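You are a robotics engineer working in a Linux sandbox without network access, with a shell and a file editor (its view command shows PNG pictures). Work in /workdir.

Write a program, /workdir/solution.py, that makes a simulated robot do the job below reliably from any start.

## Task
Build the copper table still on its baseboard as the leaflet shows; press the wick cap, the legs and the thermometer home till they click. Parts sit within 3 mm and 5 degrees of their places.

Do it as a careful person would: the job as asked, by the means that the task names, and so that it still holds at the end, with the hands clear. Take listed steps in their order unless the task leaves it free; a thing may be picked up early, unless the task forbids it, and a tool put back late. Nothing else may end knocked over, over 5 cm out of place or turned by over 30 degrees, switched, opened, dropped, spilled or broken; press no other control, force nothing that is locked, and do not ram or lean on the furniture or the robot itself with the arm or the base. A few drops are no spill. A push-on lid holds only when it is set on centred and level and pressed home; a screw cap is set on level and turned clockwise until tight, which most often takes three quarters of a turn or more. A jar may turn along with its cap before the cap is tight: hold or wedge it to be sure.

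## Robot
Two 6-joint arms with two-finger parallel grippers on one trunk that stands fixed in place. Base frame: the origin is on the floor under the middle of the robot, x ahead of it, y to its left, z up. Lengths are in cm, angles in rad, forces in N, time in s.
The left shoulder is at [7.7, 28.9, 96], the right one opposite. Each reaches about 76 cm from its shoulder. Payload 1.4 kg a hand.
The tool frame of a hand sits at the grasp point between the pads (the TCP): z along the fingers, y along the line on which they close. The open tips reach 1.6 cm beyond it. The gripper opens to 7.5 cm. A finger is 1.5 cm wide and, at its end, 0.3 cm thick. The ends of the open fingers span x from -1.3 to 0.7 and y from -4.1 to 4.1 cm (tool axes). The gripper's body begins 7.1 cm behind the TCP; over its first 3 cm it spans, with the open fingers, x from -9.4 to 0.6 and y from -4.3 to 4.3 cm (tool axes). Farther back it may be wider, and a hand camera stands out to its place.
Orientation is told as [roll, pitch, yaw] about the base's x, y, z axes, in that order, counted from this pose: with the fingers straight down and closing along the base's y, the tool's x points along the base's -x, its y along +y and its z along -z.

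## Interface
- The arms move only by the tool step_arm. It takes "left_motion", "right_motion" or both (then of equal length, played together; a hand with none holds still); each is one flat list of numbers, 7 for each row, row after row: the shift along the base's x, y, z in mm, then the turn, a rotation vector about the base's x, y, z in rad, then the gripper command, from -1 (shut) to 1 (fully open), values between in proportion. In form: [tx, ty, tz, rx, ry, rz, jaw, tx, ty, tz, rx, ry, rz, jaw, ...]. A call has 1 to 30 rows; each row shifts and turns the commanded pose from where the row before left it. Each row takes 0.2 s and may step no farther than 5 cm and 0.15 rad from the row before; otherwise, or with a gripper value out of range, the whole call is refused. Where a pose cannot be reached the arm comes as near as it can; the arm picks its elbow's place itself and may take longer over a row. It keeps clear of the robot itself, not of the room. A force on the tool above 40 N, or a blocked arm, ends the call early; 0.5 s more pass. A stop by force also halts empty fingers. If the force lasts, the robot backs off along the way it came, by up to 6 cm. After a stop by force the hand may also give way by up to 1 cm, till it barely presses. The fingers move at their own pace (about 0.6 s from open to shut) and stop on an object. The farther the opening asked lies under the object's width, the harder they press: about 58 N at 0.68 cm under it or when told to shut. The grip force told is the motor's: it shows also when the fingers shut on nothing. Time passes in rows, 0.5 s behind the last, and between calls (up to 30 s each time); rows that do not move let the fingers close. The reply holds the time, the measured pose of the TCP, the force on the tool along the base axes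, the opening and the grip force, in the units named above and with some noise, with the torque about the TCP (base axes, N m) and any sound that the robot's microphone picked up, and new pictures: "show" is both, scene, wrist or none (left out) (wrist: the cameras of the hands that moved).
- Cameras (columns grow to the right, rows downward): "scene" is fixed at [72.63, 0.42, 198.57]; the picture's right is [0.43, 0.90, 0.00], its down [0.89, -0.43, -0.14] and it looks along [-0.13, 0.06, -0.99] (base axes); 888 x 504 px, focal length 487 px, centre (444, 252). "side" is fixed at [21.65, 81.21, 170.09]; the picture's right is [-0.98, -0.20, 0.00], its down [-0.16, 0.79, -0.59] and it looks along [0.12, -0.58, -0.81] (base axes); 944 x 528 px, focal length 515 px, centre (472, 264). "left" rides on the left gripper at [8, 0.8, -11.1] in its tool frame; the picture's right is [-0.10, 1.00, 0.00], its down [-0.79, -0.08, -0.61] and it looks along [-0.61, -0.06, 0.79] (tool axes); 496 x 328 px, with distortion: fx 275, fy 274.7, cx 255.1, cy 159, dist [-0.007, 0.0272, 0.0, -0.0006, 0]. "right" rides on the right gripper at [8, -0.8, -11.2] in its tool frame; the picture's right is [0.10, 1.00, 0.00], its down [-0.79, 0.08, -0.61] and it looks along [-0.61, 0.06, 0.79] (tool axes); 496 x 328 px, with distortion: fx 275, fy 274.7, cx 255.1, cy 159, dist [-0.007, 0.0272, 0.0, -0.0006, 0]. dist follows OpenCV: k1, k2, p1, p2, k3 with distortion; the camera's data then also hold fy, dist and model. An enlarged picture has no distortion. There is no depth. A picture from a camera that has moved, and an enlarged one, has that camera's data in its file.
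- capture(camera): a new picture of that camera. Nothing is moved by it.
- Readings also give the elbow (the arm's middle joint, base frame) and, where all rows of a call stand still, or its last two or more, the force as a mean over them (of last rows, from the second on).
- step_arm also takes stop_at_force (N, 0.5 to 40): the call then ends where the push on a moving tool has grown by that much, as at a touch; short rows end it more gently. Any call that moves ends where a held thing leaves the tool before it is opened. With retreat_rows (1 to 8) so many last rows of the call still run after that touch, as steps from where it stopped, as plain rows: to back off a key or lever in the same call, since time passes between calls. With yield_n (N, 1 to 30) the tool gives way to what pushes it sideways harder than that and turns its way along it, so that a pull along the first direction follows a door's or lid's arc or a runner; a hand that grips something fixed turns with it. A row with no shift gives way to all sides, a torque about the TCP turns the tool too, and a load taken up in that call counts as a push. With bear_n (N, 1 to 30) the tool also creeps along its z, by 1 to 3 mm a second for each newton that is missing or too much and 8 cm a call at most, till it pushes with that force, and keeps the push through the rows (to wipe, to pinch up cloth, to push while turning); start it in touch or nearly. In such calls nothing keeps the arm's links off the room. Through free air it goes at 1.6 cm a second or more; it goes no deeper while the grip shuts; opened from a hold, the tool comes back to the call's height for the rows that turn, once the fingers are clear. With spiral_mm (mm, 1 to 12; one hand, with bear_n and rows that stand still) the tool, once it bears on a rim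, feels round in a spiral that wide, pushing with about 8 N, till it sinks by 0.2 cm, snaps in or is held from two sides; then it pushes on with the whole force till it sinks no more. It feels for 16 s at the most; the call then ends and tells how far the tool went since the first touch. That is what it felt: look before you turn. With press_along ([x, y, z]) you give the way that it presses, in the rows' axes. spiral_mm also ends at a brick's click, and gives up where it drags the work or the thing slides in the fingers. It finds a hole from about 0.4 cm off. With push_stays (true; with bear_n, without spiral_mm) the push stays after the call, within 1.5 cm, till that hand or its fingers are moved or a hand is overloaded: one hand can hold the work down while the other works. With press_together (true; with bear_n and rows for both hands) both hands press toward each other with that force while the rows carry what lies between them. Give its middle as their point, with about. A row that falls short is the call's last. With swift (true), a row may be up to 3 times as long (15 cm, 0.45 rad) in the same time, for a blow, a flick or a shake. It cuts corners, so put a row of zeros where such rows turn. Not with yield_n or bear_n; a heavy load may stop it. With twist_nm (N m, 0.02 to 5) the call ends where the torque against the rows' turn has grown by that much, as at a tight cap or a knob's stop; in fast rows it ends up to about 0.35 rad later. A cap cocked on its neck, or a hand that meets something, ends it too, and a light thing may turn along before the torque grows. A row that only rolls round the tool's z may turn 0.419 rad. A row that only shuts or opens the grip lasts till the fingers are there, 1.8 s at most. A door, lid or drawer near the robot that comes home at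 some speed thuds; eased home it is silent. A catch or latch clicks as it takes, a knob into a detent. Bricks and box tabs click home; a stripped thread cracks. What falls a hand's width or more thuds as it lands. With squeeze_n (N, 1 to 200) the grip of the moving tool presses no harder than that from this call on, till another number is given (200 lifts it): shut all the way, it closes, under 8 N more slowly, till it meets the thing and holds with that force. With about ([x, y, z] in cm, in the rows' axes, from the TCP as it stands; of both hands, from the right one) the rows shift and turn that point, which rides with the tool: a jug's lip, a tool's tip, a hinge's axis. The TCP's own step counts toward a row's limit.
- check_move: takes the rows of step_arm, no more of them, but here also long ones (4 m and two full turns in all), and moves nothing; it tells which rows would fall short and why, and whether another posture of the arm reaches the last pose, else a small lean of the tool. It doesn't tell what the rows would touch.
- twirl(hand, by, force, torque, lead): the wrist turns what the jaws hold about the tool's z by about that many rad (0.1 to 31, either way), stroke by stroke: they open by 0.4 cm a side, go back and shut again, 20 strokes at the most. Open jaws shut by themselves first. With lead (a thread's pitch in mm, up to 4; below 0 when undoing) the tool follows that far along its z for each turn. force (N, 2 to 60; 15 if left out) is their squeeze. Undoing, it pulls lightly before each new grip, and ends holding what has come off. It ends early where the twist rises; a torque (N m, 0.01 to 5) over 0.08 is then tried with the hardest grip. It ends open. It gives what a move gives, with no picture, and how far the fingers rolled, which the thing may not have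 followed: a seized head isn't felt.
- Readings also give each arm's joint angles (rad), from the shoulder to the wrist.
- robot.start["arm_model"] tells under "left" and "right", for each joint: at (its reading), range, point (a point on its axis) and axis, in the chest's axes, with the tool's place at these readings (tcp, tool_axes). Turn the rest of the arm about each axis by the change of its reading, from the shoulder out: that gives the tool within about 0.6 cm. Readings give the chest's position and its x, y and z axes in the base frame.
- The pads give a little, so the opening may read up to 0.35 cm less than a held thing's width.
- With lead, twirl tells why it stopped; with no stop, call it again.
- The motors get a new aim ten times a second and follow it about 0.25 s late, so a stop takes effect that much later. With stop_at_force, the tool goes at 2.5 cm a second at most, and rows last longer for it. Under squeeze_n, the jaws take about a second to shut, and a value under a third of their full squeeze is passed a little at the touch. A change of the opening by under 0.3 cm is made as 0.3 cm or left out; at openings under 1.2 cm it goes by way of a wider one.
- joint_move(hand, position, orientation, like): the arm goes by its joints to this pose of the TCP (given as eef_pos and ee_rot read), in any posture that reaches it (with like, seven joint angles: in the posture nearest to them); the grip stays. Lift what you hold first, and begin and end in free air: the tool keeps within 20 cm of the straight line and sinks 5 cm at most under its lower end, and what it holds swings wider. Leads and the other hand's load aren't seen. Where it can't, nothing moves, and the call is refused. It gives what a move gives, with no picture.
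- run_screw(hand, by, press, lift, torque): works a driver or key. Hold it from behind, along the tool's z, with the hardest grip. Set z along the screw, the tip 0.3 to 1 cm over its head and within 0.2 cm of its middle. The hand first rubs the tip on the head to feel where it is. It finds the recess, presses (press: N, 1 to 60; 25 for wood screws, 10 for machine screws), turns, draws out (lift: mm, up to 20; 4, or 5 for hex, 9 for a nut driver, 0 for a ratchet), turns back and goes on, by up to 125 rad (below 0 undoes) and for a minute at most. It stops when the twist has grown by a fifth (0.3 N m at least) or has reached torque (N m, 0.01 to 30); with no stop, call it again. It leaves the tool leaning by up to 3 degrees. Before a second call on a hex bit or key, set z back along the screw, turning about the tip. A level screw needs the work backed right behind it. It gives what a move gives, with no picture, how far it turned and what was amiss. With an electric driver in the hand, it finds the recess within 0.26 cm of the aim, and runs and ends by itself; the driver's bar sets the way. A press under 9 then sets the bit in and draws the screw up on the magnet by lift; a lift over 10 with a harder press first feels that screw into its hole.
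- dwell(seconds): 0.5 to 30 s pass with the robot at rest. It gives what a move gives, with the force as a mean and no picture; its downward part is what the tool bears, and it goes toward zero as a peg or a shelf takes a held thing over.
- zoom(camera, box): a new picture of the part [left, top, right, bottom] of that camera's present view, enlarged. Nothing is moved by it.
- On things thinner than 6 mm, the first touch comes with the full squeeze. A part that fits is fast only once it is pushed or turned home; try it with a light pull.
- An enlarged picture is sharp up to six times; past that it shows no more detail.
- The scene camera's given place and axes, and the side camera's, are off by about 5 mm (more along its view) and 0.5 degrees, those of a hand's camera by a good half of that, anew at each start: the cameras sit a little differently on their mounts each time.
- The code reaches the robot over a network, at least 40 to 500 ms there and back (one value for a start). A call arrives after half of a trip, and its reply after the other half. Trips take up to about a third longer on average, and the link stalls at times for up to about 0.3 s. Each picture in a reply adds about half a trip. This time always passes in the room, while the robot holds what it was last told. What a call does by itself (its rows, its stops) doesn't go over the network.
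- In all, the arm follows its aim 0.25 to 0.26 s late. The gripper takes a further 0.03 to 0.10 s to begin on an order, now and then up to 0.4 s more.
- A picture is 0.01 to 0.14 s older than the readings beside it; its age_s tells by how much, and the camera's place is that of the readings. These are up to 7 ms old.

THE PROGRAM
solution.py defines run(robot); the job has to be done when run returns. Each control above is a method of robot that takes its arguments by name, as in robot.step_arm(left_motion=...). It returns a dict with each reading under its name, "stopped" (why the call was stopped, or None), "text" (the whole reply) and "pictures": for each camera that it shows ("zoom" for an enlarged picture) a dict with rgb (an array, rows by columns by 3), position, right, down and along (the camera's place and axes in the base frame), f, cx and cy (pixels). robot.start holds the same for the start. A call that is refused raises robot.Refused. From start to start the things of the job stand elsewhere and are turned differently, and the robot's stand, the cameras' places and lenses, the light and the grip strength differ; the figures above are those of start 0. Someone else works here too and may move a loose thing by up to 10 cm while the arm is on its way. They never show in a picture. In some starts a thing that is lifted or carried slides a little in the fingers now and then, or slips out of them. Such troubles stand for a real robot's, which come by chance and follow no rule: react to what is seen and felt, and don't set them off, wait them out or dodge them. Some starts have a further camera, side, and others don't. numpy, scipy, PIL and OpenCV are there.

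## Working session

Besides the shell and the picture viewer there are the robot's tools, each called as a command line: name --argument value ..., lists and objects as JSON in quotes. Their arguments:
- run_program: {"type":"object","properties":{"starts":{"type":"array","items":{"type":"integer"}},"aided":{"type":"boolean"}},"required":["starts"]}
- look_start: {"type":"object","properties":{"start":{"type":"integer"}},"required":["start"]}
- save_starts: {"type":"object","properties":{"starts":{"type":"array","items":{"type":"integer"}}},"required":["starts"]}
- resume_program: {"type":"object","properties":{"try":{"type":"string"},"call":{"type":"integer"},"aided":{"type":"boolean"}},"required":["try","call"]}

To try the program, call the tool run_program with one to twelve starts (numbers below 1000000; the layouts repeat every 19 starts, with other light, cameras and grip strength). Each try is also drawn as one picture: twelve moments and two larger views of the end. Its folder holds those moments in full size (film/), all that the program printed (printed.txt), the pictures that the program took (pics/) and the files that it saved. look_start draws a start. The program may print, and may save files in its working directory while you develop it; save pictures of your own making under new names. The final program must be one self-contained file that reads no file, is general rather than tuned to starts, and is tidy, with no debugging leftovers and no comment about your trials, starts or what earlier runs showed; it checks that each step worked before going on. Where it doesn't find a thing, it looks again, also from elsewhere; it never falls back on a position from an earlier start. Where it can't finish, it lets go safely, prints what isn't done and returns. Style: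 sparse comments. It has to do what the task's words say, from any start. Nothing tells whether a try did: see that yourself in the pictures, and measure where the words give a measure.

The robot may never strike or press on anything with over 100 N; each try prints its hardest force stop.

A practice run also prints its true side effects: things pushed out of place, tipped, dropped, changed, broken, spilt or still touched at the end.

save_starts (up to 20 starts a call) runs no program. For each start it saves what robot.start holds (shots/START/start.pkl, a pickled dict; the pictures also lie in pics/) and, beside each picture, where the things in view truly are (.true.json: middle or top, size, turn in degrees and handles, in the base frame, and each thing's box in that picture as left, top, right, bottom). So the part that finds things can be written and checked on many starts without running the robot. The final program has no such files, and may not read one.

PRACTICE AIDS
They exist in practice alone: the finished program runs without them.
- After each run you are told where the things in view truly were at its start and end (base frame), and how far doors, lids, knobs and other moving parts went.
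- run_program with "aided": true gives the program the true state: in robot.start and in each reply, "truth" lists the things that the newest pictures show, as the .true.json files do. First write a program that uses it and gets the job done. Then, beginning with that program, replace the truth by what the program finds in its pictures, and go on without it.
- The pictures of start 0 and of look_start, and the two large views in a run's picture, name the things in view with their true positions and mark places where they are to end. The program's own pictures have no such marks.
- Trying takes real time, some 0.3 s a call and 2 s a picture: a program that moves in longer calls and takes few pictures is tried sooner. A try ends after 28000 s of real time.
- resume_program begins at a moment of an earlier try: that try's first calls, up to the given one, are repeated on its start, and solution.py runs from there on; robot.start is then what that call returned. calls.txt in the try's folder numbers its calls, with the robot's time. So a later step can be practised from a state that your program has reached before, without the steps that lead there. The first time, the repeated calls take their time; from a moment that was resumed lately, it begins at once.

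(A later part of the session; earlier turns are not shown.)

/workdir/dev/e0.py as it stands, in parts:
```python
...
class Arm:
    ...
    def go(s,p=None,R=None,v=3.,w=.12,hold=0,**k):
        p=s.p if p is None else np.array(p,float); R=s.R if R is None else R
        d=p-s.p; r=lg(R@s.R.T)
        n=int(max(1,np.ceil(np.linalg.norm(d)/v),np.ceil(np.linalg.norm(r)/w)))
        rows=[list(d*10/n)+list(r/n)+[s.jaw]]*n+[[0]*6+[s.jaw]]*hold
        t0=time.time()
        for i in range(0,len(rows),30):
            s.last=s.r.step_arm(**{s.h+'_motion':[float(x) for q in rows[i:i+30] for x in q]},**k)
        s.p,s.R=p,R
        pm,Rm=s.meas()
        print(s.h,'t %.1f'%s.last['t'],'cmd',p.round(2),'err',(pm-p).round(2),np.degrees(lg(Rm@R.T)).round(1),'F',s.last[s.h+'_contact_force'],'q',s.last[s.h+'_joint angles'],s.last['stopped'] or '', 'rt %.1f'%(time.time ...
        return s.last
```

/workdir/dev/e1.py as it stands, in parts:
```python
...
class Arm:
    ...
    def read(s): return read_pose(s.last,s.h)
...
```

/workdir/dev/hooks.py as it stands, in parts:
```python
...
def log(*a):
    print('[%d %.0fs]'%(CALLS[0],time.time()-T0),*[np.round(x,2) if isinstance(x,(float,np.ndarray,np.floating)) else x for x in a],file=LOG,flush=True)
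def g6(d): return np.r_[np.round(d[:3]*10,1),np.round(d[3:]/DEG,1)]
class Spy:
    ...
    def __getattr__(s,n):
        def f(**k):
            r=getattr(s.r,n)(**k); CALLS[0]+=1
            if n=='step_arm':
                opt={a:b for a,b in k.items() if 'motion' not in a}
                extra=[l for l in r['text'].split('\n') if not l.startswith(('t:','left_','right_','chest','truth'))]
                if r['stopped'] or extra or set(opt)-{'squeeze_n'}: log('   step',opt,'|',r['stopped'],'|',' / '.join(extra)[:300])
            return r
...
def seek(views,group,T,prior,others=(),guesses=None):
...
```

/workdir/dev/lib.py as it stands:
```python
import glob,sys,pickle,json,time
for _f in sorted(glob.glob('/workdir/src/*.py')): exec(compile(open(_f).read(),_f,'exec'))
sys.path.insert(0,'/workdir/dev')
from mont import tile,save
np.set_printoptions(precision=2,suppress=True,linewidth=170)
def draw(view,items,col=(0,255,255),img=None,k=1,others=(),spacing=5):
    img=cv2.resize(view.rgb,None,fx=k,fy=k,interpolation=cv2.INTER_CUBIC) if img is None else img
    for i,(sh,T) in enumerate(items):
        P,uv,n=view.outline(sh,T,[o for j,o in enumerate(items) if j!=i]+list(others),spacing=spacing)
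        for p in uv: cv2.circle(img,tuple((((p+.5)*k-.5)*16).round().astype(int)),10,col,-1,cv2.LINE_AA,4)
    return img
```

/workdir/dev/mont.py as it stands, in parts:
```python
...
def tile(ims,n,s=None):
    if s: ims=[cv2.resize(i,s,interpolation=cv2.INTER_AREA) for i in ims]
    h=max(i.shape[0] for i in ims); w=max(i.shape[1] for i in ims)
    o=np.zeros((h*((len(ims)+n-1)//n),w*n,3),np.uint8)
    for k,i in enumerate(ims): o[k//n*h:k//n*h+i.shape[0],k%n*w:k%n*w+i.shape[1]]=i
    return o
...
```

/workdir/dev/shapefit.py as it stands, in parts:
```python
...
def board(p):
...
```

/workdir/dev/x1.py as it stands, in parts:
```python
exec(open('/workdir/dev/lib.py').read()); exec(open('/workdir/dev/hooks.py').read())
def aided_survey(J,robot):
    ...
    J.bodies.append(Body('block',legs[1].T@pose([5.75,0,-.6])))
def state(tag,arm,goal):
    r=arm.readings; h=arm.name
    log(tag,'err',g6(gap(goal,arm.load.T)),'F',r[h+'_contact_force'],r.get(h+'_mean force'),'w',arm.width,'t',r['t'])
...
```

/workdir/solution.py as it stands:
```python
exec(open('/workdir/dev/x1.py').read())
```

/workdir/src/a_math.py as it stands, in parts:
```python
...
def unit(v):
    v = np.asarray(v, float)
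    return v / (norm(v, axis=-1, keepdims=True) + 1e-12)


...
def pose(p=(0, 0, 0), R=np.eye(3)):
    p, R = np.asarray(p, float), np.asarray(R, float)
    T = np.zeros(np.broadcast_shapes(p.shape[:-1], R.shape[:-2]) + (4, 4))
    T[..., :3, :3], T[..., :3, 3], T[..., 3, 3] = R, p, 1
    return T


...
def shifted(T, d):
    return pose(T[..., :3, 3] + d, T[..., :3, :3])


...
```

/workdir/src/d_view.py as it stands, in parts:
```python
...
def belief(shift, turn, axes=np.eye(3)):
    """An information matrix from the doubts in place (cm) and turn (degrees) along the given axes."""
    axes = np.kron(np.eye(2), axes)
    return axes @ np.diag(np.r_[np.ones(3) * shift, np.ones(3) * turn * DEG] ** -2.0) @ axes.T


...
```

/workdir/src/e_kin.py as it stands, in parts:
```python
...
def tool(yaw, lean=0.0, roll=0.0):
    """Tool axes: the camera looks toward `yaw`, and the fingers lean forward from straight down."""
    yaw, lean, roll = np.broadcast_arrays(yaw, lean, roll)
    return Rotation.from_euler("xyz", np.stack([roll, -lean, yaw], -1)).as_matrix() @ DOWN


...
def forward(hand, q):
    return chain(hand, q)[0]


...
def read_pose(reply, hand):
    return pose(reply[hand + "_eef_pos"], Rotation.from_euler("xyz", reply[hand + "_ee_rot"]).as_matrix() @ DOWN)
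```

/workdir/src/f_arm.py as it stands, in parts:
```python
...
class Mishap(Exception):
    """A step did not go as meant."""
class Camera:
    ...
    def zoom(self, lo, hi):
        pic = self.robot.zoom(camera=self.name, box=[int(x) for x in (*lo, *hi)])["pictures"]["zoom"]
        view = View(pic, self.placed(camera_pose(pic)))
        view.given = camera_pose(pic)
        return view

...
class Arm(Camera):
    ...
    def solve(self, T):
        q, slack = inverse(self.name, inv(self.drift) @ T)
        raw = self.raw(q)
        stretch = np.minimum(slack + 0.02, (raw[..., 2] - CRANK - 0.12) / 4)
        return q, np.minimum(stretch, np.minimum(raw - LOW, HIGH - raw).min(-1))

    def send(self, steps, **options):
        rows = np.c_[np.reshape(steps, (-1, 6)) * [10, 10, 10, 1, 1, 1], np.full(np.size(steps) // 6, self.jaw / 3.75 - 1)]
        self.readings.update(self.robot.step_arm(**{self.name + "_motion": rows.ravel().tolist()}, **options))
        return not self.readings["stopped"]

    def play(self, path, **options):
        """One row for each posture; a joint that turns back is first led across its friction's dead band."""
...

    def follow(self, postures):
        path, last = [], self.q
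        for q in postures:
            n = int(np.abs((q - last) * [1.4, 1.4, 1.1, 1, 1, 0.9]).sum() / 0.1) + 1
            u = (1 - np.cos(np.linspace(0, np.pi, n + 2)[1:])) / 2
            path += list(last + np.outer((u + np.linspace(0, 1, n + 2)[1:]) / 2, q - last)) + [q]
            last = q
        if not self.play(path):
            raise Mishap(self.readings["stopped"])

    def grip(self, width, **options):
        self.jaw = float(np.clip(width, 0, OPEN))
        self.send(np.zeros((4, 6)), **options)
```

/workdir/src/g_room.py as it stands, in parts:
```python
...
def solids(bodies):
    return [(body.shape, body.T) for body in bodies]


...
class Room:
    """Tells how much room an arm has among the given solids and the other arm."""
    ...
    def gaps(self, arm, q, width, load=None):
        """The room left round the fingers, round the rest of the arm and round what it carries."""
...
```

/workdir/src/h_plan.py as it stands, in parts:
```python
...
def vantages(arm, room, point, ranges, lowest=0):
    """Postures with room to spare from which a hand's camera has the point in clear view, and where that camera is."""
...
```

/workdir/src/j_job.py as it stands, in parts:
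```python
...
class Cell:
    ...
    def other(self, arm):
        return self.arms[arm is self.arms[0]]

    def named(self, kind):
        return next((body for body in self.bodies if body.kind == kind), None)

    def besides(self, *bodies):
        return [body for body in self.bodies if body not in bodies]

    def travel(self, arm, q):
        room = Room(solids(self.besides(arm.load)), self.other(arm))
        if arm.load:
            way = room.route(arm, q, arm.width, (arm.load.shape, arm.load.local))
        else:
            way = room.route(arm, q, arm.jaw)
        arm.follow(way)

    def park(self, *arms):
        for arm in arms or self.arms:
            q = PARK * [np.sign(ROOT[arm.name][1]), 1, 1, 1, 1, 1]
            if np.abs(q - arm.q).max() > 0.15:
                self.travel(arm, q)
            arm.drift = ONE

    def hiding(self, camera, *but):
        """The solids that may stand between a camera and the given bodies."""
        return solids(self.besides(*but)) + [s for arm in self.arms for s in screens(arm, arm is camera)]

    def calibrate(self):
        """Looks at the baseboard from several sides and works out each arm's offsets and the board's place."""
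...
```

run_program --starts '[3]' --aided true

```text
start 3: the program crashed; ended at 659 s after 249 calls; force stops 0; side effects: none; picture: runs/013_start3/film.png
truly, at the start (base frame, cm): still baseboard middle [53.0, 5.0, 78.4], turned -90.0 degrees; spirit burner middle [38.0, 13.6, 75.8], turned -131.0 degrees; stand ring middle [52.2, 38.6, 75.9], turned -73.0 degrees; copper boiler middle [36.1, 46.4, 78.4], turned -6.0 degrees; herb sieve middle [33.1, 25.5, 76.8], turned -3.0 degrees; onion head middle [45.9, -27.2, 78.9], turned -86.0 degrees; receiving glass middle [36.7, -1.6, 76.3], turned -38.0 degrees; copper cooler middle [34.2, -20.7, 77.9], turned 25.0 degrees; copper coil middle [72.2, -36.8, 76.6], turned 3.0 degrees; wick cap middle [66.8, 8.1, 75.3], turned 5.0 degrees; stand leg middle [56.4, -21.8, 79.6], turned -88.0 degrees; stand leg middle [56.5, -25.3, 79.6], turned -88.0 degrees; stand leg middle [56.6, -28.8, 79.6], turned -88.0 degrees; dial thermometer middle [65.4, -2.0, 75.8], turned 131.0 degrees; ring rest middle [52.2, 38.6, 74.9], turned -93.0 degrees; drilled parts block middle [56.7, -31.0, 75.1], turned -88.0 degrees
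truly, at the end (base frame, cm): still baseboard middle [62.3, -10.8, 78.4], turned -76.0 degrees; spirit burner middle [60.2, -4.9, 78.2], turned 12.0 degrees; stand ring middle [52.2, 38.6, 75.9], turned -73.0 degrees; copper boiler middle [36.1, 46.4, 78.4], turned -6.0 degrees; herb sieve middle [33.1, 25.5, 76.8], turned -3.0 degrees; onion head middle [47.0, -33.3, 78.9], turned -82.0 degrees; receiving glass middle [36.7, -1.6, 76.3], turned -38.0 degrees; copper cooler middle [34.2, -20.7, 77.9], turned 25.0 degrees; copper coil middle [72.2, -36.8, 76.6], turned 3.0 degrees; wick cap middle [60.2, -6.9, 77.1], turned -101.0 degrees; stand leg middle [65.8, -1.1, 80.9], turned 3.0 degrees; stand leg middle [43.4, 32.4, 74.5], turned 113.0 degrees; stand leg middle [58.4, -37.1, 79.6], turned -91.0 degrees; dial thermometer middle [68.8, -0.6, 75.8], turned 31.0 degrees; drilled parts block middle [58.4, -39.4, 75.1], turned -92.0 degrees; leaflet middle [83.5, 2.2, 87.3], turned -96.0 degrees
Traceback (most recent call last):
  File "<string>", line 56, in run
  File "<string>", line 27, in place
  File "/workdir/src/j_job.py", line 137, in take
    self.spot(arm, part, 0.5, 3)
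    ~~~~~~~~~^^^^^^^^^^^^^^^^^^^
  File "/workdir/src/j_job.py", line 130, in spot
    raise Mishap("the %s is not where it was" % part.kind)
<run_path>.Mishap: the leg is not where it was
```

```bash
cd /workdir; cut -c1-260 runs/013_start3/log.txt | head -120
```

```text
[1 3s]    step {} | None | left joints allow a turn about the tool's z of: [2.269, -2.094]
[2 5s]    step {} | None | left joints allow a turn about the tool's z of: [2.269, -2.269]
[3 8s]    step {} | None | right joints allow a turn about the tool's z of: [2.269, -2.269]
[5 10s]   seek#1 aided_survey coil score 0.38 n 423 strain 5.1 [ 14.1   6.3   0.1  -1.9   1.4 -88.6]
[6 11s]   seek#2 aided_survey thermometer score 0.31 n 191 strain 5.1 [ 14.5   5.4  -0.  -14.6   1.1 -52. ]
[7 15s]    step {} | None | left joints allow a turn about the tool's z of: [2.094, -2.094]
[8 17s]    step {} | None | left joints allow a turn about the tool's z of: [2.094, -2.094]
[9 18s]   seek#3 calibrate baseboard score 0.70 n 546 strain 1.1 [-0.6 -2.2 -5.4 -0.1 -2.  -3. ]
[10 23s]    step {} | None | left joints allow a turn about the tool's z of: [2.618, -1.571]
[11 24s]    step {} | None | left joints allow a turn about the tool's z of: [2.618, -1.571]
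[12 25s]   seek#4 calibrate baseboard score 0.71 n 613 strain 1.1 [-0.2  1.7 -2.3 -0.1 -0.   2.1]
[13 30s]    step {} | None | left joints allow a turn about the tool's z of: [1.047, -3.142]
[14 32s]    step {} | None | left joints allow a turn about the tool's z of: [0.698, -3.316]
[15 33s]   seek#5 calibrate baseboard score 0.72 n 462 strain 0.2 [ 1.4 -2.   1.6  0.4 -0.4 -0.6]
[16 39s]    step {} | None | left joints allow a turn about the tool's z of: [2.269, -1.92]
[17 42s]    step {} | None | left joints allow a turn about the tool's z of: [3.491, -0.698]
[18 44s]   seek#6 calibrate baseboard score 0.67 n 563 strain 0.5 [-0.9  1.2  1.6 -0.3 -0.2 -0.1]
[19 50s]    step {} | None | left joints allow a turn about the tool's z of: [2.269, -1.92]
[20 55s]    step {} | None | left joints allow a turn about the tool's z of: [1.047, -3.142]
[21 57s]   seek#7 calibrate baseboard score 0.67 n 440 strain 0.3 [-0.8 -1.7  0.1  0.2 -0.1  0.1]
[22 63s]    step {} | None | left joints allow a turn about the tool's z of: [1.745, -2.618]
[23 66s]    step {} | None | left joints allow a turn about the tool's z of: [2.094, -2.269]
[24 70s]    step {} | None | right joints allow a turn about the tool's z of: [2.269, -1.92]
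[25 73s]    step {} | None | right joints allow a turn about the tool's z of: [2.269, -1.92]
[26 74s]   seek#8 calibrate baseboard score 0.70 n 478 strain 1.4 [ 4.6 -2.2 -2.4  0.5  3.5 -1.9]
[27 81s]    step {} | None | right joints allow a turn about the tool's z of: [3.316, -0.873]
[28 83s]    step {} | None | right joints allow a turn about the tool's z of: [0.524, -0.524]
[29 84s]   seek#9 calibrate baseboard score 0.70 n 369 strain 1.4 [ 8.3  1.3  5.6 -0.7 -0.6  1.3]
[30 90s]    step {} | None | right joints allow a turn about the tool's z of: [1.745, -2.269]
[31 93s]    step {} | None | right joints allow a turn about the tool's z of: [1.047, -3.142]
[32 94s]   seek#10 calibrate baseboard score 0.75 n 557 strain 0.4 [ 5.9  0.1  4.7  0.1 -0.2  0.1]
[33 99s]    step {} | None | right joints allow a turn about the tool's z of: [1.571, -2.618]
[34 101s]    step {} | None | right joints allow a turn about the tool's z of: [1.745, -2.443]
[35 102s]   seek#11 calibrate baseboard score 0.66 n 545 strain 0.2 [ 0.7 -1.   0.4 -0.   0.2 -0.3]
[36 106s]    step {} | None | right joints allow a turn about the tool's z of: [1.047, -3.142]
[37 108s]    step {} | None | right joints allow a turn about the tool's z of: [0.873, -3.316]
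[38 110s]   seek#12 calibrate baseboard score 0.68 n 551 strain 0.3 [-0.6  0.6  2.1 -0.   0.1  0.1]
[39 116s]    step {} | None | right joints allow a turn about the tool's z of: [1.396, -2.793]
[40 120s]    step {} | None | right joints allow a turn about the tool's z of: [1.92, -2.443]
[41 122s]    step {} | None | right joints allow a turn about the tool's z of: [2.094, -2.269]
[41 122s] board moved [-0.7 10.8  0.   0.   0.   1.7] res [[-0.75 -0.55 -0.23  0.5   0.15 -0.78]
 [ 0.18  0.52 -0.92 -0.3   0.14 -0.52]
 [ 0.14  0.55  0.15 -0.34 -0.06  0.66]
 [-0.28 -0.1   1.26 -0.55 -0.15 -0.31]
 [ 0.13 -0.38 -0.18  0.33 -0.16  0.4 ]
 [-1.76  0.75 -0.73  0.36  0.59  1.3 ]
 [ 0.58 -0.14 -0.75  1.28 -0.14 -0.42]
 [ 0.87  0.26  1.24  0.2   1.09  0.66]
 [ 1.1  -1.75 -0.73  0.62  0.48 -0.72]
 [-0.43  0.76  0.97 -0.36  0.5   0.37]]
[41 122s] left [ 2.11 -0.16 -0.14  2.35 -0.18 -2.51] [-1.7  0.6 -1.2 -0.3 -0.3 -0. ]
[41 122s] right [ 1.51  0.07 -1.25 -1.27 -0.39 -2.87] [-0.9 -1.2  3.6  0.5  0.2 -0. ]
[41 122s] PLAN burner left cost 0.27 lean 16.0 z [0. 0. 2.]
[42 126s]    step {} | None | left joints allow a turn about the tool's z of: [1.92, -2.269]
[43 128s]    step {} | None | left joints allow a turn about the tool's z of: [1.92, -2.269]
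[44 129s]   seek#13 spot burner score 0.75 n 272 strain 1.4 [-0.3  3.7  0.  -0.3 -0.5  0. ]
[45 130s]    step {} | None | left joints allow a turn about the tool's z of: [1.92, -2.269]
[46 130s]    step {} | None | left joints allow a turn about the tool's z of: [1.92, -2.269]
[47 131s]    step {} | None | left joints allow a turn about the tool's z of: [1.92, -2.269]
[48 132s]   seek#14 spot burner score 0.70 n 298 strain 1.0 [ 0.7  0.1  1.  -0.2 -0.1 -0. ]
[49 133s]    step {} | None | left joints allow a turn about the tool's z of: [1.92, -2.269]
[50 133s]    step {} | None | left joints allow a turn about the tool's z of: [1.92, -2.269]
[51 134s]    step {} | None | left joints allow a turn about the tool's z of: [1.92, -2.269]
[52 135s]    step {'squeeze_n': 200} | None | left joints allow a turn about the tool's z of: [1.92, -2.269]
[53 136s]    step {} | None | left joints allow a turn about the tool's z of: [1.92, -2.269]
[54 137s]   seek#15 gauge burner score 0.69 n 257 strain 0.3 [ 0.7 -0.2 -0.  -0.2 -0.2 -0. ]
[54 137s] width 5.02 local [-0.6  0.2  0.3  0.1 -0.2  0.2]
[55 142s]    step {} | None | left joints allow a turn about the tool's z of: [1.745, -2.269]
[56 149s]    step {} | None | right joints allow a turn about the tool's z of: [1.92, -2.443]
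[57 155s]    step {} | None | right joints allow a turn about the tool's z of: [1.571, -2.618]
[58 159s]    step {} | None | right joints allow a turn about the tool's z of: [1.396, -2.269]
[59 161s]   seek#16 register baseboard score 0.69 n 629 strain 17.3 [ 2.2  6.1  3.5  0.5  0.3 -0.2]
[60 163s]   seek#17 register baseboard score 0.69 n 387 strain 3.8 [-0.5  3.2 -1.7  0.   0.1  0.2]
[60 163s]   seek#18 gauge burner score 0.64 n 253 strain 0.9 [-0.7  0.1  1.1  0.   0.4 -0. ]
[60 163s] measured err [ 2.1 -2.9 16.3 -0.   0.  -0.2] F [-2.4, 0.2, -0.1] [-0.29, -0.07, -0.07] w 5.02 t 210.8
[61 165s]    step {} | None | left joints allow a turn about the tool's z of: [1.745, -2.269]
[62 166s]    step {} | None | left joints allow a turn about the tool's z of: [1.745, -2.269]
[63 167s]    step {} | None | left joints allow a turn about the tool's z of: [1.745, -2.269]
[64 168s]    step {} | None | left joints allow a turn about the tool's z of: [1.745, -2.269]
[64 168s] reached err [ 0.   0.5 -0.5  0.2  0.2  0.2] F [-0.2, -1.1, -0.6] [-0.29, -0.07, -0.07] w 5.02 t 216.9
[65 170s]   seek#19 register baseboard score 0.69 n 592 strain 0.2 [ 0.7  0.2 -0.   0.  -0.1 -0. ]
[66 171s]   seek#20 register baseboard score 0.78 n 364 strain 0.2 [ 0.1 -0.3  0.7 -0.   0.   0.1]
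[66 172s]   seek#21 gauge burner score 0.60 n 386 strain 0.2 [-0.3  0.3  0.2  0.   0.3  0. ]
[66 172s] measured err [-0.5  1.1 -0.9  0.2  0.4  0.2] F [-0.2, -1.1, -0.6] [-0.29, -0.07, -0.07] w 5.02 t 216.9
[67 174s]    step {} | None | left joints allow a turn about the tool's z of: [1.745, -2.269]
[68 175s]    step {} | None | left joints allow a turn about the tool's z of: [1.745, -2.269]
[69 176s]    step {} | None | left joints allow a turn about the tool's z of: [1.745, -2.269]
[70 177s]    step {} | None | left joints allow a turn about the tool's z of: [1.745, -2.269]
[70 177s] reached err [ 0.3  0.1  0.4 -0.  -0.1  0. ] F [-0.8, -0.1, -2.8] [-0.29, -0.07, -0.07] w 5.02 t 222.7
[71 178s]   seek#22 register baseboard score 0.68 n 604 strain 0.0 [ 0.1 -0.  -0.  -0.   0.  -0. ]
[72 180s]   seek#23 register baseboard score 0.77 n 359 strain 0.4 [-0.1 -0.9  0.5  0.1 -0.1 -0.1]
[72 181s]   seek#24 gauge burner score 0.60 n 399 strain 0.9 [-0.1 -0.8 -0.   0.  -0.   0. ]
[72 181s] measured err [ 0.3  0.3 -0.1 -0.1 -0.   0.1] F [-0.8, -0.1, -2.8] [-0.29, -0.07, -0.07] w 5.02 t 222.7
[73 183s]    step {'stop_at_force': 8} | None | left joints allow a turn about the tool's z of: [1.745, -2.269]
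[73 183s] down err [ 1.3 -0.3  3.4 -0.1 -0.7  0.1] F [0.7, -0.9, -0.2] [-0.29, -0.07, -0.07] w 5.02 t 226.6
[74 184s]   seek#25 register baseboard score 0.68 n 561 strain 0.0 [ 0. -0.  0.  0. -0.  0.]
[75 186s]   seek#26 register baseboard score 0.79 n 355 strain 0.4 [-0.5 -0.5 -1.  -0.   0.  -0. ]
[75 187s]   seek#27 gauge burner score 0.59 n 373 strain 0.8 [-0.4  0.8 -0.2  0.4  0.5  0. ]
[75 187s] measured err [ 1.3  1.1  4.2  0.3 -0.3  0.1] F [0.7, -0.9, -0.2] [-0.29, -0.07, -0.07] w 5.02 t 226.6
[76 191s]    step {'bear_n': 5, 'press_along': [0, 0, -1]} | None | left joints allow a turn about the tool's z of: [1.745, -2.269]
[76 191s] bear 5 err [ 0.2  0.3 -0.9  0.3 -0.1  0. ] F [-3.8, 1.5, 4.8] [-2.26, 0.89, 3.36] w 5.02 t 231.6
[77 193s]   seek#28 register baseboard score 0.68 n 562 strain 0.0 [ 0.2  0.  -0.1 -0.   0.   0. ]
[78 195s]   seek#29 register baseboard score 0.79 n 343 strain 0.3 [ 0.   0.  -1.   0.1  0.  -0.1]
[78 195s]   seek#30 gauge burner score 0.63 n 327 strain 0.3 [ 0.4  0.1  0.4 -0.   0.2 -0. ]
[78 195s] measured err [0.5 0.4 0.5 0.3 0.1 0.1] F [-3.8, 1.5, 4.8] [-2.26, 0.89, 3.36] w 5.02 t 231.6
[79 198s]    step {} | None | left joints allow a turn about the tool's z of: [1.745, -2.269]
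[79 198s] opened [ 2.5 -0.5 -5.7 -0.1 -0.3  0. ]
[80 199s]    step {} | None | left joints allow a turn about the tool's z of: [1.745, -2.269]
[81 201s]   seek#31 register baseboard score 0.80 n 416 strain 1.5 [ 0.5  1.5  1.7 -0.  -0.   0.1]
[82 202s]   seek#32 register baseboard score 0.69 n 533 strain 0.0 [ 0.2 -0.1  0.1  0.  -0.   0. ]
[82 202s]   seek#33 place burner score 0.64 n 363 strain 0.0 [-0.2 -0.1 -0.3 -0.1  0.5  0. ]
[82 202s] FINAL burner [0.2 0.3 0.2 0.2 0.6 0.1]
[83 206s]    step {} | None | right joints allow a turn about the tool's z of: [1.571, -2.443]
[84 210s]    step {} | None | right joints allow a turn about the tool's z of: [1.92, -2.269]
[85 213s]    step {} | None | right joints allow a turn about the tool's z of: [2.094, -2.269]
[86 217s]    step {} | None | left joints allow a turn about the tool's z of: [1.92, -2.269]
[87 220s]    step {} | None | left joints allow a turn about the tool's z of: [2.094, -2.269]
[87 220s] PLAN cap left cost 3.82 lean 40.0 z [-0.   0.   1.4]
[88 225s]    step {} | None | left joints allow a turn about the tool's z of: [2.094, -2.094]
[89 228s]    step {} | None | left joints allow a turn about the tool's z of: [2.269, -1.92]
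```

View /workdir/runs/013_start3/film.png

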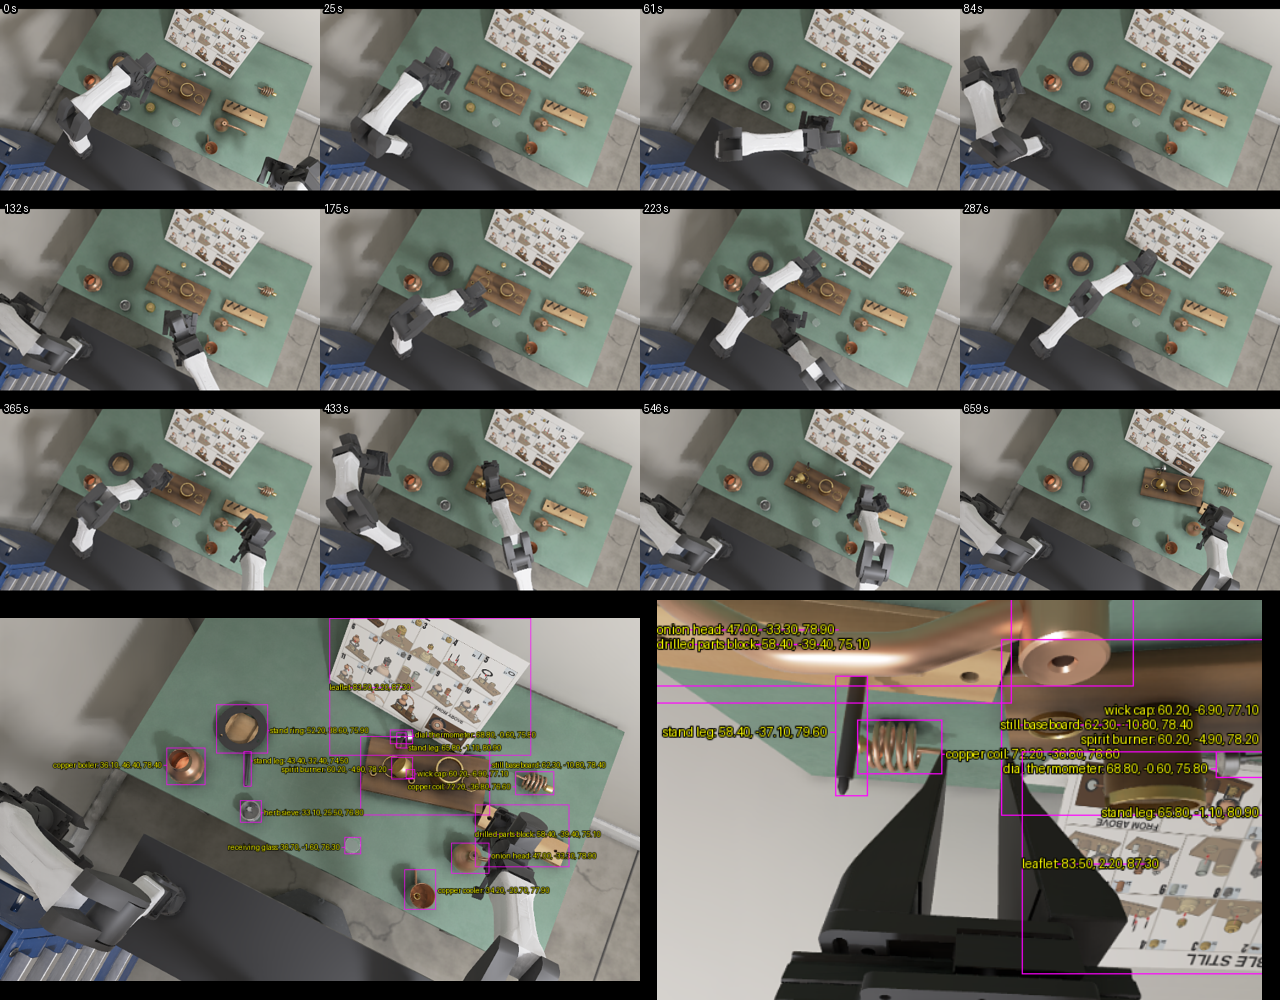

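```bash
cd /workdir; sed -e "s/| [a-z]* joints allow a turn about the tool's z of: \[[^]]*\]/|/" runs/013_start3/log.txt | grep -v 'step {} | None |$' | sed -n '/PLAN cap/,$p' | grep -v 'register' | cut -c1-230 | head -100
```

```text
[87 220s] PLAN cap left cost 3.82 lean 40.0 z [-0.   0.   1.4]
[91 230s]   seek#34 spot cap score 0.77 n 220 strain 18.3 [-2.3 17.  -3.   0.2  0.1 -0. ]
[95 233s]   seek#35 spot cap score 0.71 n 271 strain 7.4 [ 1.1  3.6 -1.   0.1  0.4  0. ]
[98 237s]    step {'squeeze_n': 200} | None |
[100 239s]   seek#36 gauge cap score 0.66 n 215 strain 0.4 [ 0.  -0.1 -0.7 -0.   0.6  0. ]
[100 239s] width 2.57 local [ 1.6 -0.2  1.1  0.1  0.5 -0.1]
[107 270s]   seek#39 gauge cap score 0.66 n 170 strain 0.3 [ 0.1 -0.1  0.7 -0.1 -0.3  0. ]
[107 270s] measured err [-1.2 -2.6 14.4 -0.3 -0.3  0.1] F [1.9, -1.0, -0.6] [0.7, -1.09, 2.86] w 2.57 t 322.8
[111 275s] reached err [-0.2 -0.4 -0.5 -0.2  0.2 -0.2] F [-0.7, 0.8, 1.1] [0.7, -1.09, 2.86] w 2.57 t 329.0
[113 279s]   seek#42 gauge cap score 0.61 n 300 strain 0.3 [-0.5  0.3 -0.3 -0.1  0.3  0. ]
[113 279s] measured err [-0.6 -0.2 -0.2 -0.   0.5 -0.1] F [-0.7, 0.8, 1.1] [0.7, -1.09, 2.86] w 2.57 t 329.0
[115 282s] reached err [ 0.4 -0.2 -0.3 -0.  -0.1  0. ] F [1.2, -0.3, 0.3] [0.7, -1.09, 2.86] w 2.57 t 332.9
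[117 286s]   seek#45 gauge cap score 0.60 n 292 strain 0.1 [ 0.1 -0.2  0.2 -0.1  0.1  0. ]
[117 286s] measured err [ 0.5  0.1 -0.5 -0.1  0.1  0.1] F [1.2, -0.3, 0.3] [0.7, -1.09, 2.86] w 2.57 t 332.9
[118 288s]    step {'stop_at_force': 8} | None |
[118 288s] down err [ 1.4  0.3  5.8 -0.4 -0.4  0.1] F [-1.7, 0.3, 1.7] [0.7, -1.09, 2.86] w 2.57 t 336.7
[120 292s]   seek#48 gauge cap score 0.55 n 298 strain 0.2 [-0.1 -0.3 -0.4 -0.1 -0.   0. ]
[120 292s] measured err [ 0.6 -0.1  5.9 -0.6 -0.6  0. ] F [-1.7, 0.3, 1.7] [0.7, -1.09, 2.86] w 2.57 t 336.7
[121 297s]    step {'bear_n': 8, 'press_along': [0, 0, -1]} | None |
[121 297s] bear 8 err [ 0.2 -0.5 -0.3 -0.5 -0.6  0. ] F [-5.0, 2.2, 8.2] [-3.83, 1.16, 7.36] w 2.57 t 341.5
[123 301s]   seek#51 gauge cap score 0.55 n 285 strain 0.4 [ 0.6  0.2  0.3  0.1 -0.2 -0. ]
[123 301s] measured err [ 0.7 -0.2  1.  -0.5 -0.8 -0.1] F [-5.0, 2.2, 8.2] [-3.83, 1.16, 7.36] w 2.57 t 341.5
[124 305s]    step {'bear_n': 15, 'press_along': [0, 0, -1]} | None | / heard: snap
[124 305s] bear 15 err [ 0.8 -0.4 -0.9 -0.6 -0.7 -0.2] F [-8.6, 2.8, 15.0] [-8.54, 2.84, 14.71] w 2.57 t 346.3
[126 309s]   seek#54 gauge cap score 0.50 n 287 strain 0.4 [-0.2 -0.2 -0.2  0.3  0.5 -0. ]
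[126 309s] measured err [ 0.3 -0.2  0.1 -0.3 -0.4 -0.2] F [-8.6, 2.8, 15.0] [-8.54, 2.84, 14.71] w 2.57 t 346.3
[127 315s]    step {'bear_n': 25, 'press_along': [0, 0, -1]} | None |
[127 315s] bear 25 err [ 1.9 -0.6 -1.4 -0.4 -0.9 -0.2] F [-15.9, 5.0, 25.1] [-14.79, 5.25, 23.04] w 2.57 t 351.1
[129 319s]   seek#57 gauge cap score 0.44 n 209 strain 1.8 [ 1.  -0.4  0.3  0.6  1.5  0. ]
[129 319s] measured err [ 1.  -0.4 -0.2  0.1 -0.1 -0.3] F [-15.9, 5.0, 25.1] [-14.79, 5.25, 23.04] w 2.57 t 351.1
[130 322s] opened [ 16.8  -6.9 -16.4  -1.4  -3.8  -0.1]
[133 327s]   seek#60 place cap score 0.15 n 293 strain 0.9 [-0.4  1.7 -0.1 -1.7  1.6  0. ]
[133 327s] FINAL cap [ 0.2  0.8 -0.3 -1.6  1.5 -0.3]
[138 354s] PLAN leg right cost 1.05 lean 64.0 z [-0.   0.   6.5]
[142 365s]   seek#61 spot leg score 0.86 n 69 strain 13.0 [13.2 11.7 -0.5 -0.3  0.2 -0. ]
[146 369s]   seek#62 spot leg score 0.84 n 97 strain 1.8 [-0.1 -2.  -0.1 -0.1  0.1 -0. ]
[150 374s]    step {'squeeze_n': 200} | None |
[152 376s]   seek#63 gauge leg score 0.80 n 76 strain 0.8 [ 0.2  0.6  0.1 -0.7 -0.4  0. ]
[152 376s] width 0.86 local [-2.3  0.8  0.3 -0.  -1.   0.2]
[159 407s]   seek#66 gauge leg score 0.57 n 109 strain 8.5 [-3.2 -2.1  1.6 -0.6  1.   0. ]
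[159 407s] measured err [-4.8 -2.2 17.6 -0.2  1.4  0.3] F [-2.3, -2.8, -0.4] [0.31, 0.41, -0.21] w 0.86 t 442.1
[163 412s] reached err [-0.1 -1.1 -1.9 -0.1  0.  -0.1] F [-1.2, -1.2, -0.8] [0.31, 0.41, -0.21] w 0.86 t 448.3
[165 416s]   seek#69 gauge leg score 0.65 n 114 strain 2.6 [ 0.1 -0.2 -2.3  0.  -0.3  0. ]
[165 416s] measured err [ 0.4 -1.3 -4.2 -0.1 -0.3 -0.1] F [-1.2, -1.2, -0.8] [0.31, 0.41, -0.21] w 0.86 t 448.3
[169 422s] reached err [ 0.2 -1.1 -2.8  0.1  0.1 -0. ] F [4.7, 3.3, -0.9] [0.31, 0.41, -0.21] w 0.86 t 454.4
[171 427s]   seek#72 gauge leg score 0.63 n 137 strain 4.7 [-1.3  1.2 -0.3  0.  -0.2 -0.1]
[171 427s] measured err [-0.9  0.2 -3.   0.1 -0.  -0.1] F [4.7, 3.3, -0.9] [0.31, 0.41, -0.21] w 0.86 t 454.4
[172 430s]    step {'stop_at_force': 8} | None |
[172 430s] down err [-0.5  1.2  6.3  0.2 -0.3 -0.1] F [-2.5, -1.5, 0.4] [0.31, 0.41, -0.21] w 0.86 t 459.1
[174 434s]   seek#75 gauge leg score 0.70 n 103 strain 2.7 [ 0.4 -1.3 -0.2 -0.1 -0.   0.1]
[174 434s] measured err [-0.1 -0.3  6.1  0.1 -0.3  0. ] F [-2.5, -1.5, 0.4] [0.31, 0.41, -0.21] w 0.86 t 459.1
[175 439s]    step {'bear_n': 8, 'press_along': [0, 0, -1]} | None |
[175 439s] bear 8 err [ 1.9  1.1 -2.5  0.5 -0.7  0. ] F [-8.0, -7.2, 7.2] [-6.4, -4.89, 4.48] w 0.86 t 464.3
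[177 444s]   seek#78 gauge leg score 0.70 n 93 strain 0.6 [ 0.4  0.5 -0.1 -0.4  0.8 -0. ]
[177 444s] measured err [ 0.6  0.4 -0.7  0.1 -0.2  0. ] F [-8.0, -7.2, 7.2] [-6.4, -4.89, 4.48] w 0.86 t 464.3
[178 449s]    step {'bear_n': 15, 'press_along': [0, 0, -1]} | None |
[178 449s] bear 15 err [17.6 11.1 -2.   2.9 -4.3 -0.9] F [-10.8, -7.5, 9.7] [-11.29, -9.17, 9.3] w 0.88 t 469.8
[180 454s]   seek#81 gauge leg score 0.43 n 103 strain 8.8 [-1.7 -1.2 -1.3 -1.7  3.3  0. ]
[180 454s] measured err [12.2  8.1 -3.2  1.3 -1.1 -0.8] F [-10.8, -7.5, 9.7] [-11.29, -9.17, 9.3] w 0.88 t 469.8
[181 460s]    step {'bear_n': 25, 'press_along': [0, 0, -1]} | None |
[181 460s] bear 25 err [26.7 18.  -6.   3.1 -3.8 -1.3] F [-18.0, -13.3, 21.7] [-15.59, -12.37, 16.53] w 0.88 t 475.3
[183 465s]   seek#84 gauge leg score 0.41 n 106 strain 3.9 [-0.6 -0.7 -1.5 -1.1  2.1  0.1]
[183 465s] measured err [23.8 16.1 -7.4  2.  -1.7 -1.2] F [-18.0, -13.3, 21.7] [-15.59, -12.37, 16.53] w 0.88 t 475.3
[184 469s] opened [-1.6  3.  -0.  -0.1  0.   1.3]
[187 475s]   seek#87 place leg score 0.45 n 180 strain 20.1 [-10.3  -7.6   3.1  -2.    2.    0. ]
[187 475s] FINAL leg [11.8  6.8 -4.3 -0.   0.3 -1.2]
[193 504s] PLAN leg right cost 0.82 lean 56.0 z [0. 0. 5.]
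[197 515s]   seek#88 spot leg score 0.84 n 70 strain 12.5 [14.3  9.  -0.7 -0.4  0.4  0. ]
[200 518s]   seek#89 spot leg score 0.87 n 99 strain 1.2 [-0.5 -1.5  0.1 -0.2  0.2 -0. ]
[204 522s]    step {'squeeze_n': 200} | None |
[206 524s]   seek#90 gauge leg score 0.75 n 63 strain 1.5 [-0.3  1.2 -0.7 -0.5 -0.1  0. ]
[206 524s] width 0.86 local [ 0.1  0.6 -0.2  0.1 -0.7 -0. ]
[212 554s]   seek#93 gauge leg score 0.60 n 89 strain 5.6 [-2.1 -2.1  0.2 -1.5  1.1  0. ]
[212 554s] measured err [-2.8 -2.4 16.7 -0.9  1.8  0.2] F [-1.2, 0.3, 0.5] [-1.69, -0.51, 0.54] w 0.86 t 570.4
[216 559s] reached err [ 0.2 -0.2 -1.4  0.1  0.   0. ] F [-0.1, -0.5, -0.7] [-1.69, -0.51, 0.54] w 0.86 t 577.0
[218 564s]   seek#96 gauge leg score 0.51 n 103 strain 0.1 [ 0.1  0.1 -0.  -0.4  0.2  0. ]
[218 564s] measured err [ 0.  -0.4 -1.5 -0.3  0.2  0. ] F [-0.1, -0.5, -0.7] [-1.69, -0.51, 0.54] w 0.86 t 577.0
[222 570s] reached err [-0.3 -0.4 -0.2 -0.1  0.2  0. ] F [3.4, 2.8, -2.0] [-1.69, -0.51, 0.54] w 0.86 t 583.8
[224 575s]   seek#99 gauge leg score 0.52 n 109 strain 1.1 [-0.7 -0.1  1.  -0.5  0.  -0. ]
[224 575s] measured err [-1.  -0.9  0.8 -0.6  0.2 -0. ] F [3.4, 2.8, -2.0] [-1.69, -0.51, 0.54] w 0.86 t 583.8
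[225 582s]    step {'stop_at_force': 8} | None |
[225 582s] down err [ 1.3  1.8  8.7  0.4 -0.7 -0.2] F [-0.1, -0.7, 0.7] [-1.69, -0.51, 0.54] w 0.86 t 589.2
[227 588s]   seek#102 gauge leg score 0.61 n 78 strain 1.2 [ 0.6 -0.2 -1.1  0.1  0.1  0. ]
[227 588s] measured err [ 1.8  1.8  7.6  0.6 -0.6 -0.1] F [-0.1, -0.7, 0.7] [-1.69, -0.51, 0.54] w 0.86 t 589.2
[228 593s]    step {'bear_n': 8, 'press_along': [0, 0, -1]} | None |
[228 593s] bear 8 err [ 9.3 10.5 -0.2  2.8 -2.5 -0. ] F [-2.1, -1.9, 4.6] [-2.02, -2.13, 3.02] w 0.86 t 595.0
[230 598s]   seek#105 gauge leg score 0.60 n 80 strain 0.5 [ 0.1  0.  -0.   0.9 -0.6  0. ]
[230 598s] measured err [ 9.9 11.3 -0.2  3.6 -3.1  0. ] F [-2.1, -1.9, 4.6] [-2.02, -2.13, 3.02] w 0.86 t 595.0
[231 604s]    step {'bear_n': 15, 'press_along': [0, 0, -1]} | None |
[231 604s] bear 15 err [17.2 21.9 -1.8  5.9 -4.8  0.1] F [-8.3, -8.5, 12.7] [-8.5, -8.9, 10.16] w 0.86 t 600.6
[233 609s]   seek#108 gauge leg score 0.31 n 82 strain 0.8 [ 0.5  1.1  0.2  0.4 -0.1  0. ]
[233 609s] measured err [17.8 23.4 -1.6  6.4 -4.9  0.1] F [-8.3, -8.5, 12.7] [-8.5, -8.9, 10.16] w 0.86 t 600.6
[234 616s]    step {'bear_n': 25, 'press_along': [0, 0, -1]} | None |
[234 616s] bear 25 err [ 34.4  46.7 -13.4  11.3  -8.7   0.6] F [-7.0, -7.4, 18.3] [-7.97, -7.79, 13.05] w 0.83 t 605.7
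[236 622s]   seek#111 gauge leg score 0.06 n 69 strain 1.6 [-0.  -0.4  1.6 -0.8  0.5 -0. ]
[236 622s] measured err [ 30.5  49.5 -10.3  11.3  -9.1   0.6] F [-7.0, -7.4, 18.3] [-7.97, -7.79, 13.05] w 0.83 t 605.7
[237 625s] opened [ 0.7  0.1 -0.9 -0.3  0.2  0. ]
[240 631s]   seek#114 place leg score 0.13 n 187 strain 6.4 [-7.3 -0.6 -1.3  0.9  1.5  0.4]
[240 631s] FINAL leg [ 22.   49.7 -11.6  12.3  -7.6   0.9]
[246 659s] PLAN leg right cost 0.36 lean 40.0 z [0.  0.  6.5]
```

```bash
cd /workdir; python - <<'E'
def sub(f,a,b,n=1):
    s=open(f).read(); assert a in s,(f,a); open(f,'w').write(s.replace(a,b,n))
f='/workdir/src/f_arm.py'
s=open(f).read(); a=s.index('    def follow'); b=s.index('    def grip')
s=s[:a]+'''    def follow(self, postures):
        """Goes through the postures, easing into and out of each."""
        path, u = [self.q], np.linspace(0, 1, 40)
        for q in postures:
            T = forward(self.name, path[-1] + np.outer(u, q - path[-1]))
            d = gap(T[:-1], T[1:])
            rows = np.r_[0, np.cumsum(np.maximum(norm(d[:, :3], axis=1) / 4.1, norm(d[:, 3:], axis=1) / 0.125))]
            pace = np.r_[0.4, np.ones(int(rows[-1])), 0.45, 0.15]
            path += list(path[-1] + np.outer(np.interp(np.cumsum(pace) / pace.sum() * rows[-1], rows, u), q - path[-1]))
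        if not self.play(path[1:]):
            raise Mishap(self.readings["stopped"])

'''+s[b:]
open(f,'w').write(s)
sub('/workdir/dev/hooks.py',"('t:','left_','right_','chest','truth')","('t:','left_','right_','chest','truth','left joints allow','right joints allow')")
E
cat > dev/x2.py <<'E'
exec(open('/workdir/dev/x1.py').read().split('def state')[0])
def run(robot):
    robot=Spy(robot); J=Job(robot); aided_survey(J,robot); board=J.named('baseboard'); truth=board.T
    J.calibrate(); log('board moved',g6(gap(truth,board.T)))
    for b in J.besides(board): b.put(board.T@inv(truth)@b.T)
    out=dict(truth=truth,sights=[],press=[],mount=[a.given_mount for a in J.arms]); rng=np.random.default_rng(0)
    for arm in J.arms:
        qs,eyes=vantages(arm,Room(solids(J.bodies),J.other(arm)),board.centre,(20,27,34,42,50),TABLE+8); apart=np.full(len(qs),9.)
        ok=forward(arm.name,qs)[:,0,3]<60; qs=qs[ok]; apart=apart[ok]; sel=[]
        for i in range(12):
            q=qs[np.argmax(apart)]; apart=np.minimum(apart,norm((qs-q)*[1.5,1.5,1.5,1,1,.6],axis=1)); sel.append(q)
        while sel:
            q=sel.pop(np.argmin([np.abs(s-arm.q).max() for s in sel])); q0=arm.q
            J.travel(arm,q); view=arm.zoom((70,0),(426,235)); F=pose(view.eye); L=inv(F)@board.T
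            f=seek([view],[(board.shape,L)],F,belief(.5,.8),J.hiding(arm,board))
            out['sights'].append(dict(arm=arm.name,given=view.given,T=view.T,L=L,seen=f.T,info=f.info,score=f.score,side=np.sign(q-q0),joints=J.readings[arm.name+'_joint angles']))
        if arm.name=='left': J.park(arm)
    arm=J.arms[1]; arm.jaw=0; room=Room(solids(J.bodies),J.other(arm))
    def rec(tag,step):
        r=J.readings; out['press'].append(dict(tag=tag,step=step,read=read_pose(r,'right'),F=r['right_contact_force'],M=r['right_torque'],text=r['text'],stopped=r['stopped'],q=r['right_joint angles']))
    for lean,r in((20,40),(50,50)):
        az=np.arange(-40,40,3)*DEG; T=pose(np.c_[6+r*np.cos(az),-30+r*np.sin(az),74+1.6*np.cos(lean*DEG)+.7*np.sin(lean*DEG)+0*az],tool(az,lean*DEG))
        q,sl=arm.solve(shifted(T,2*EZ)); g=room.gaps(arm,q,3.).min(1)-abs(az+.1)*.1; T=T[np.argmax(g)]; log('press at',T[:3,3],g.max())
        J.travel(arm,arm.solve(shifted(T,4*EZ))[0]); rec('start',np.zeros(6)); o=unit((T[:3,3]-ROOT['right'])*[1,1,0]); s=np.cross(EZ,o)
        def mv(tag,d,n=1,rotv=(0,0,0),**k):
            st=np.r_[d,rotv]; arm.send(np.tile(st/n,(n,1)),**k); rec(tag,st)
        mv('free',-EZ*1.,2); mv('free',-EZ*1.,2); mv('freestop',-EZ*.5,2,stop_at_force=8); mv('freestop',-EZ*.5,2,stop_at_force=8); mv('free',-EZ*.5,2)
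        for i in range(14):
            mv('down',-EZ*.5,1)
            if J.readings['right_contact_force'][2]>20: break
        for d,tag in((o,'out'),(-o,'in'),(-o,'in'),(-o,'in'),(o,'out'),(o,'out'),(s,'side'),(-s,'side'),(-s,'side'),(s,'side')): mv(tag,d*.5)
        for v in (s,-s,-s,s,o,-o,-o,o,EZ,-EZ): mv('turn',np.zeros(3),1,v*.03)
        mv('rest',np.zeros(3),3)
        for i in range(9): mv('up',EZ*.7)
        mv('stop',-EZ*6,20,stop_at_force=6); mv('rest',np.zeros(3),3); mv('up',EZ*1,2); mv('up',EZ*4,3)
        arm.side=np.zeros(6)
    pickle.dump(out,open('x2.pkl','wb'))
E
echo "exec(open('/workdir/dev/x2.py').read())" > solution.py
```

```text
(no output)
```

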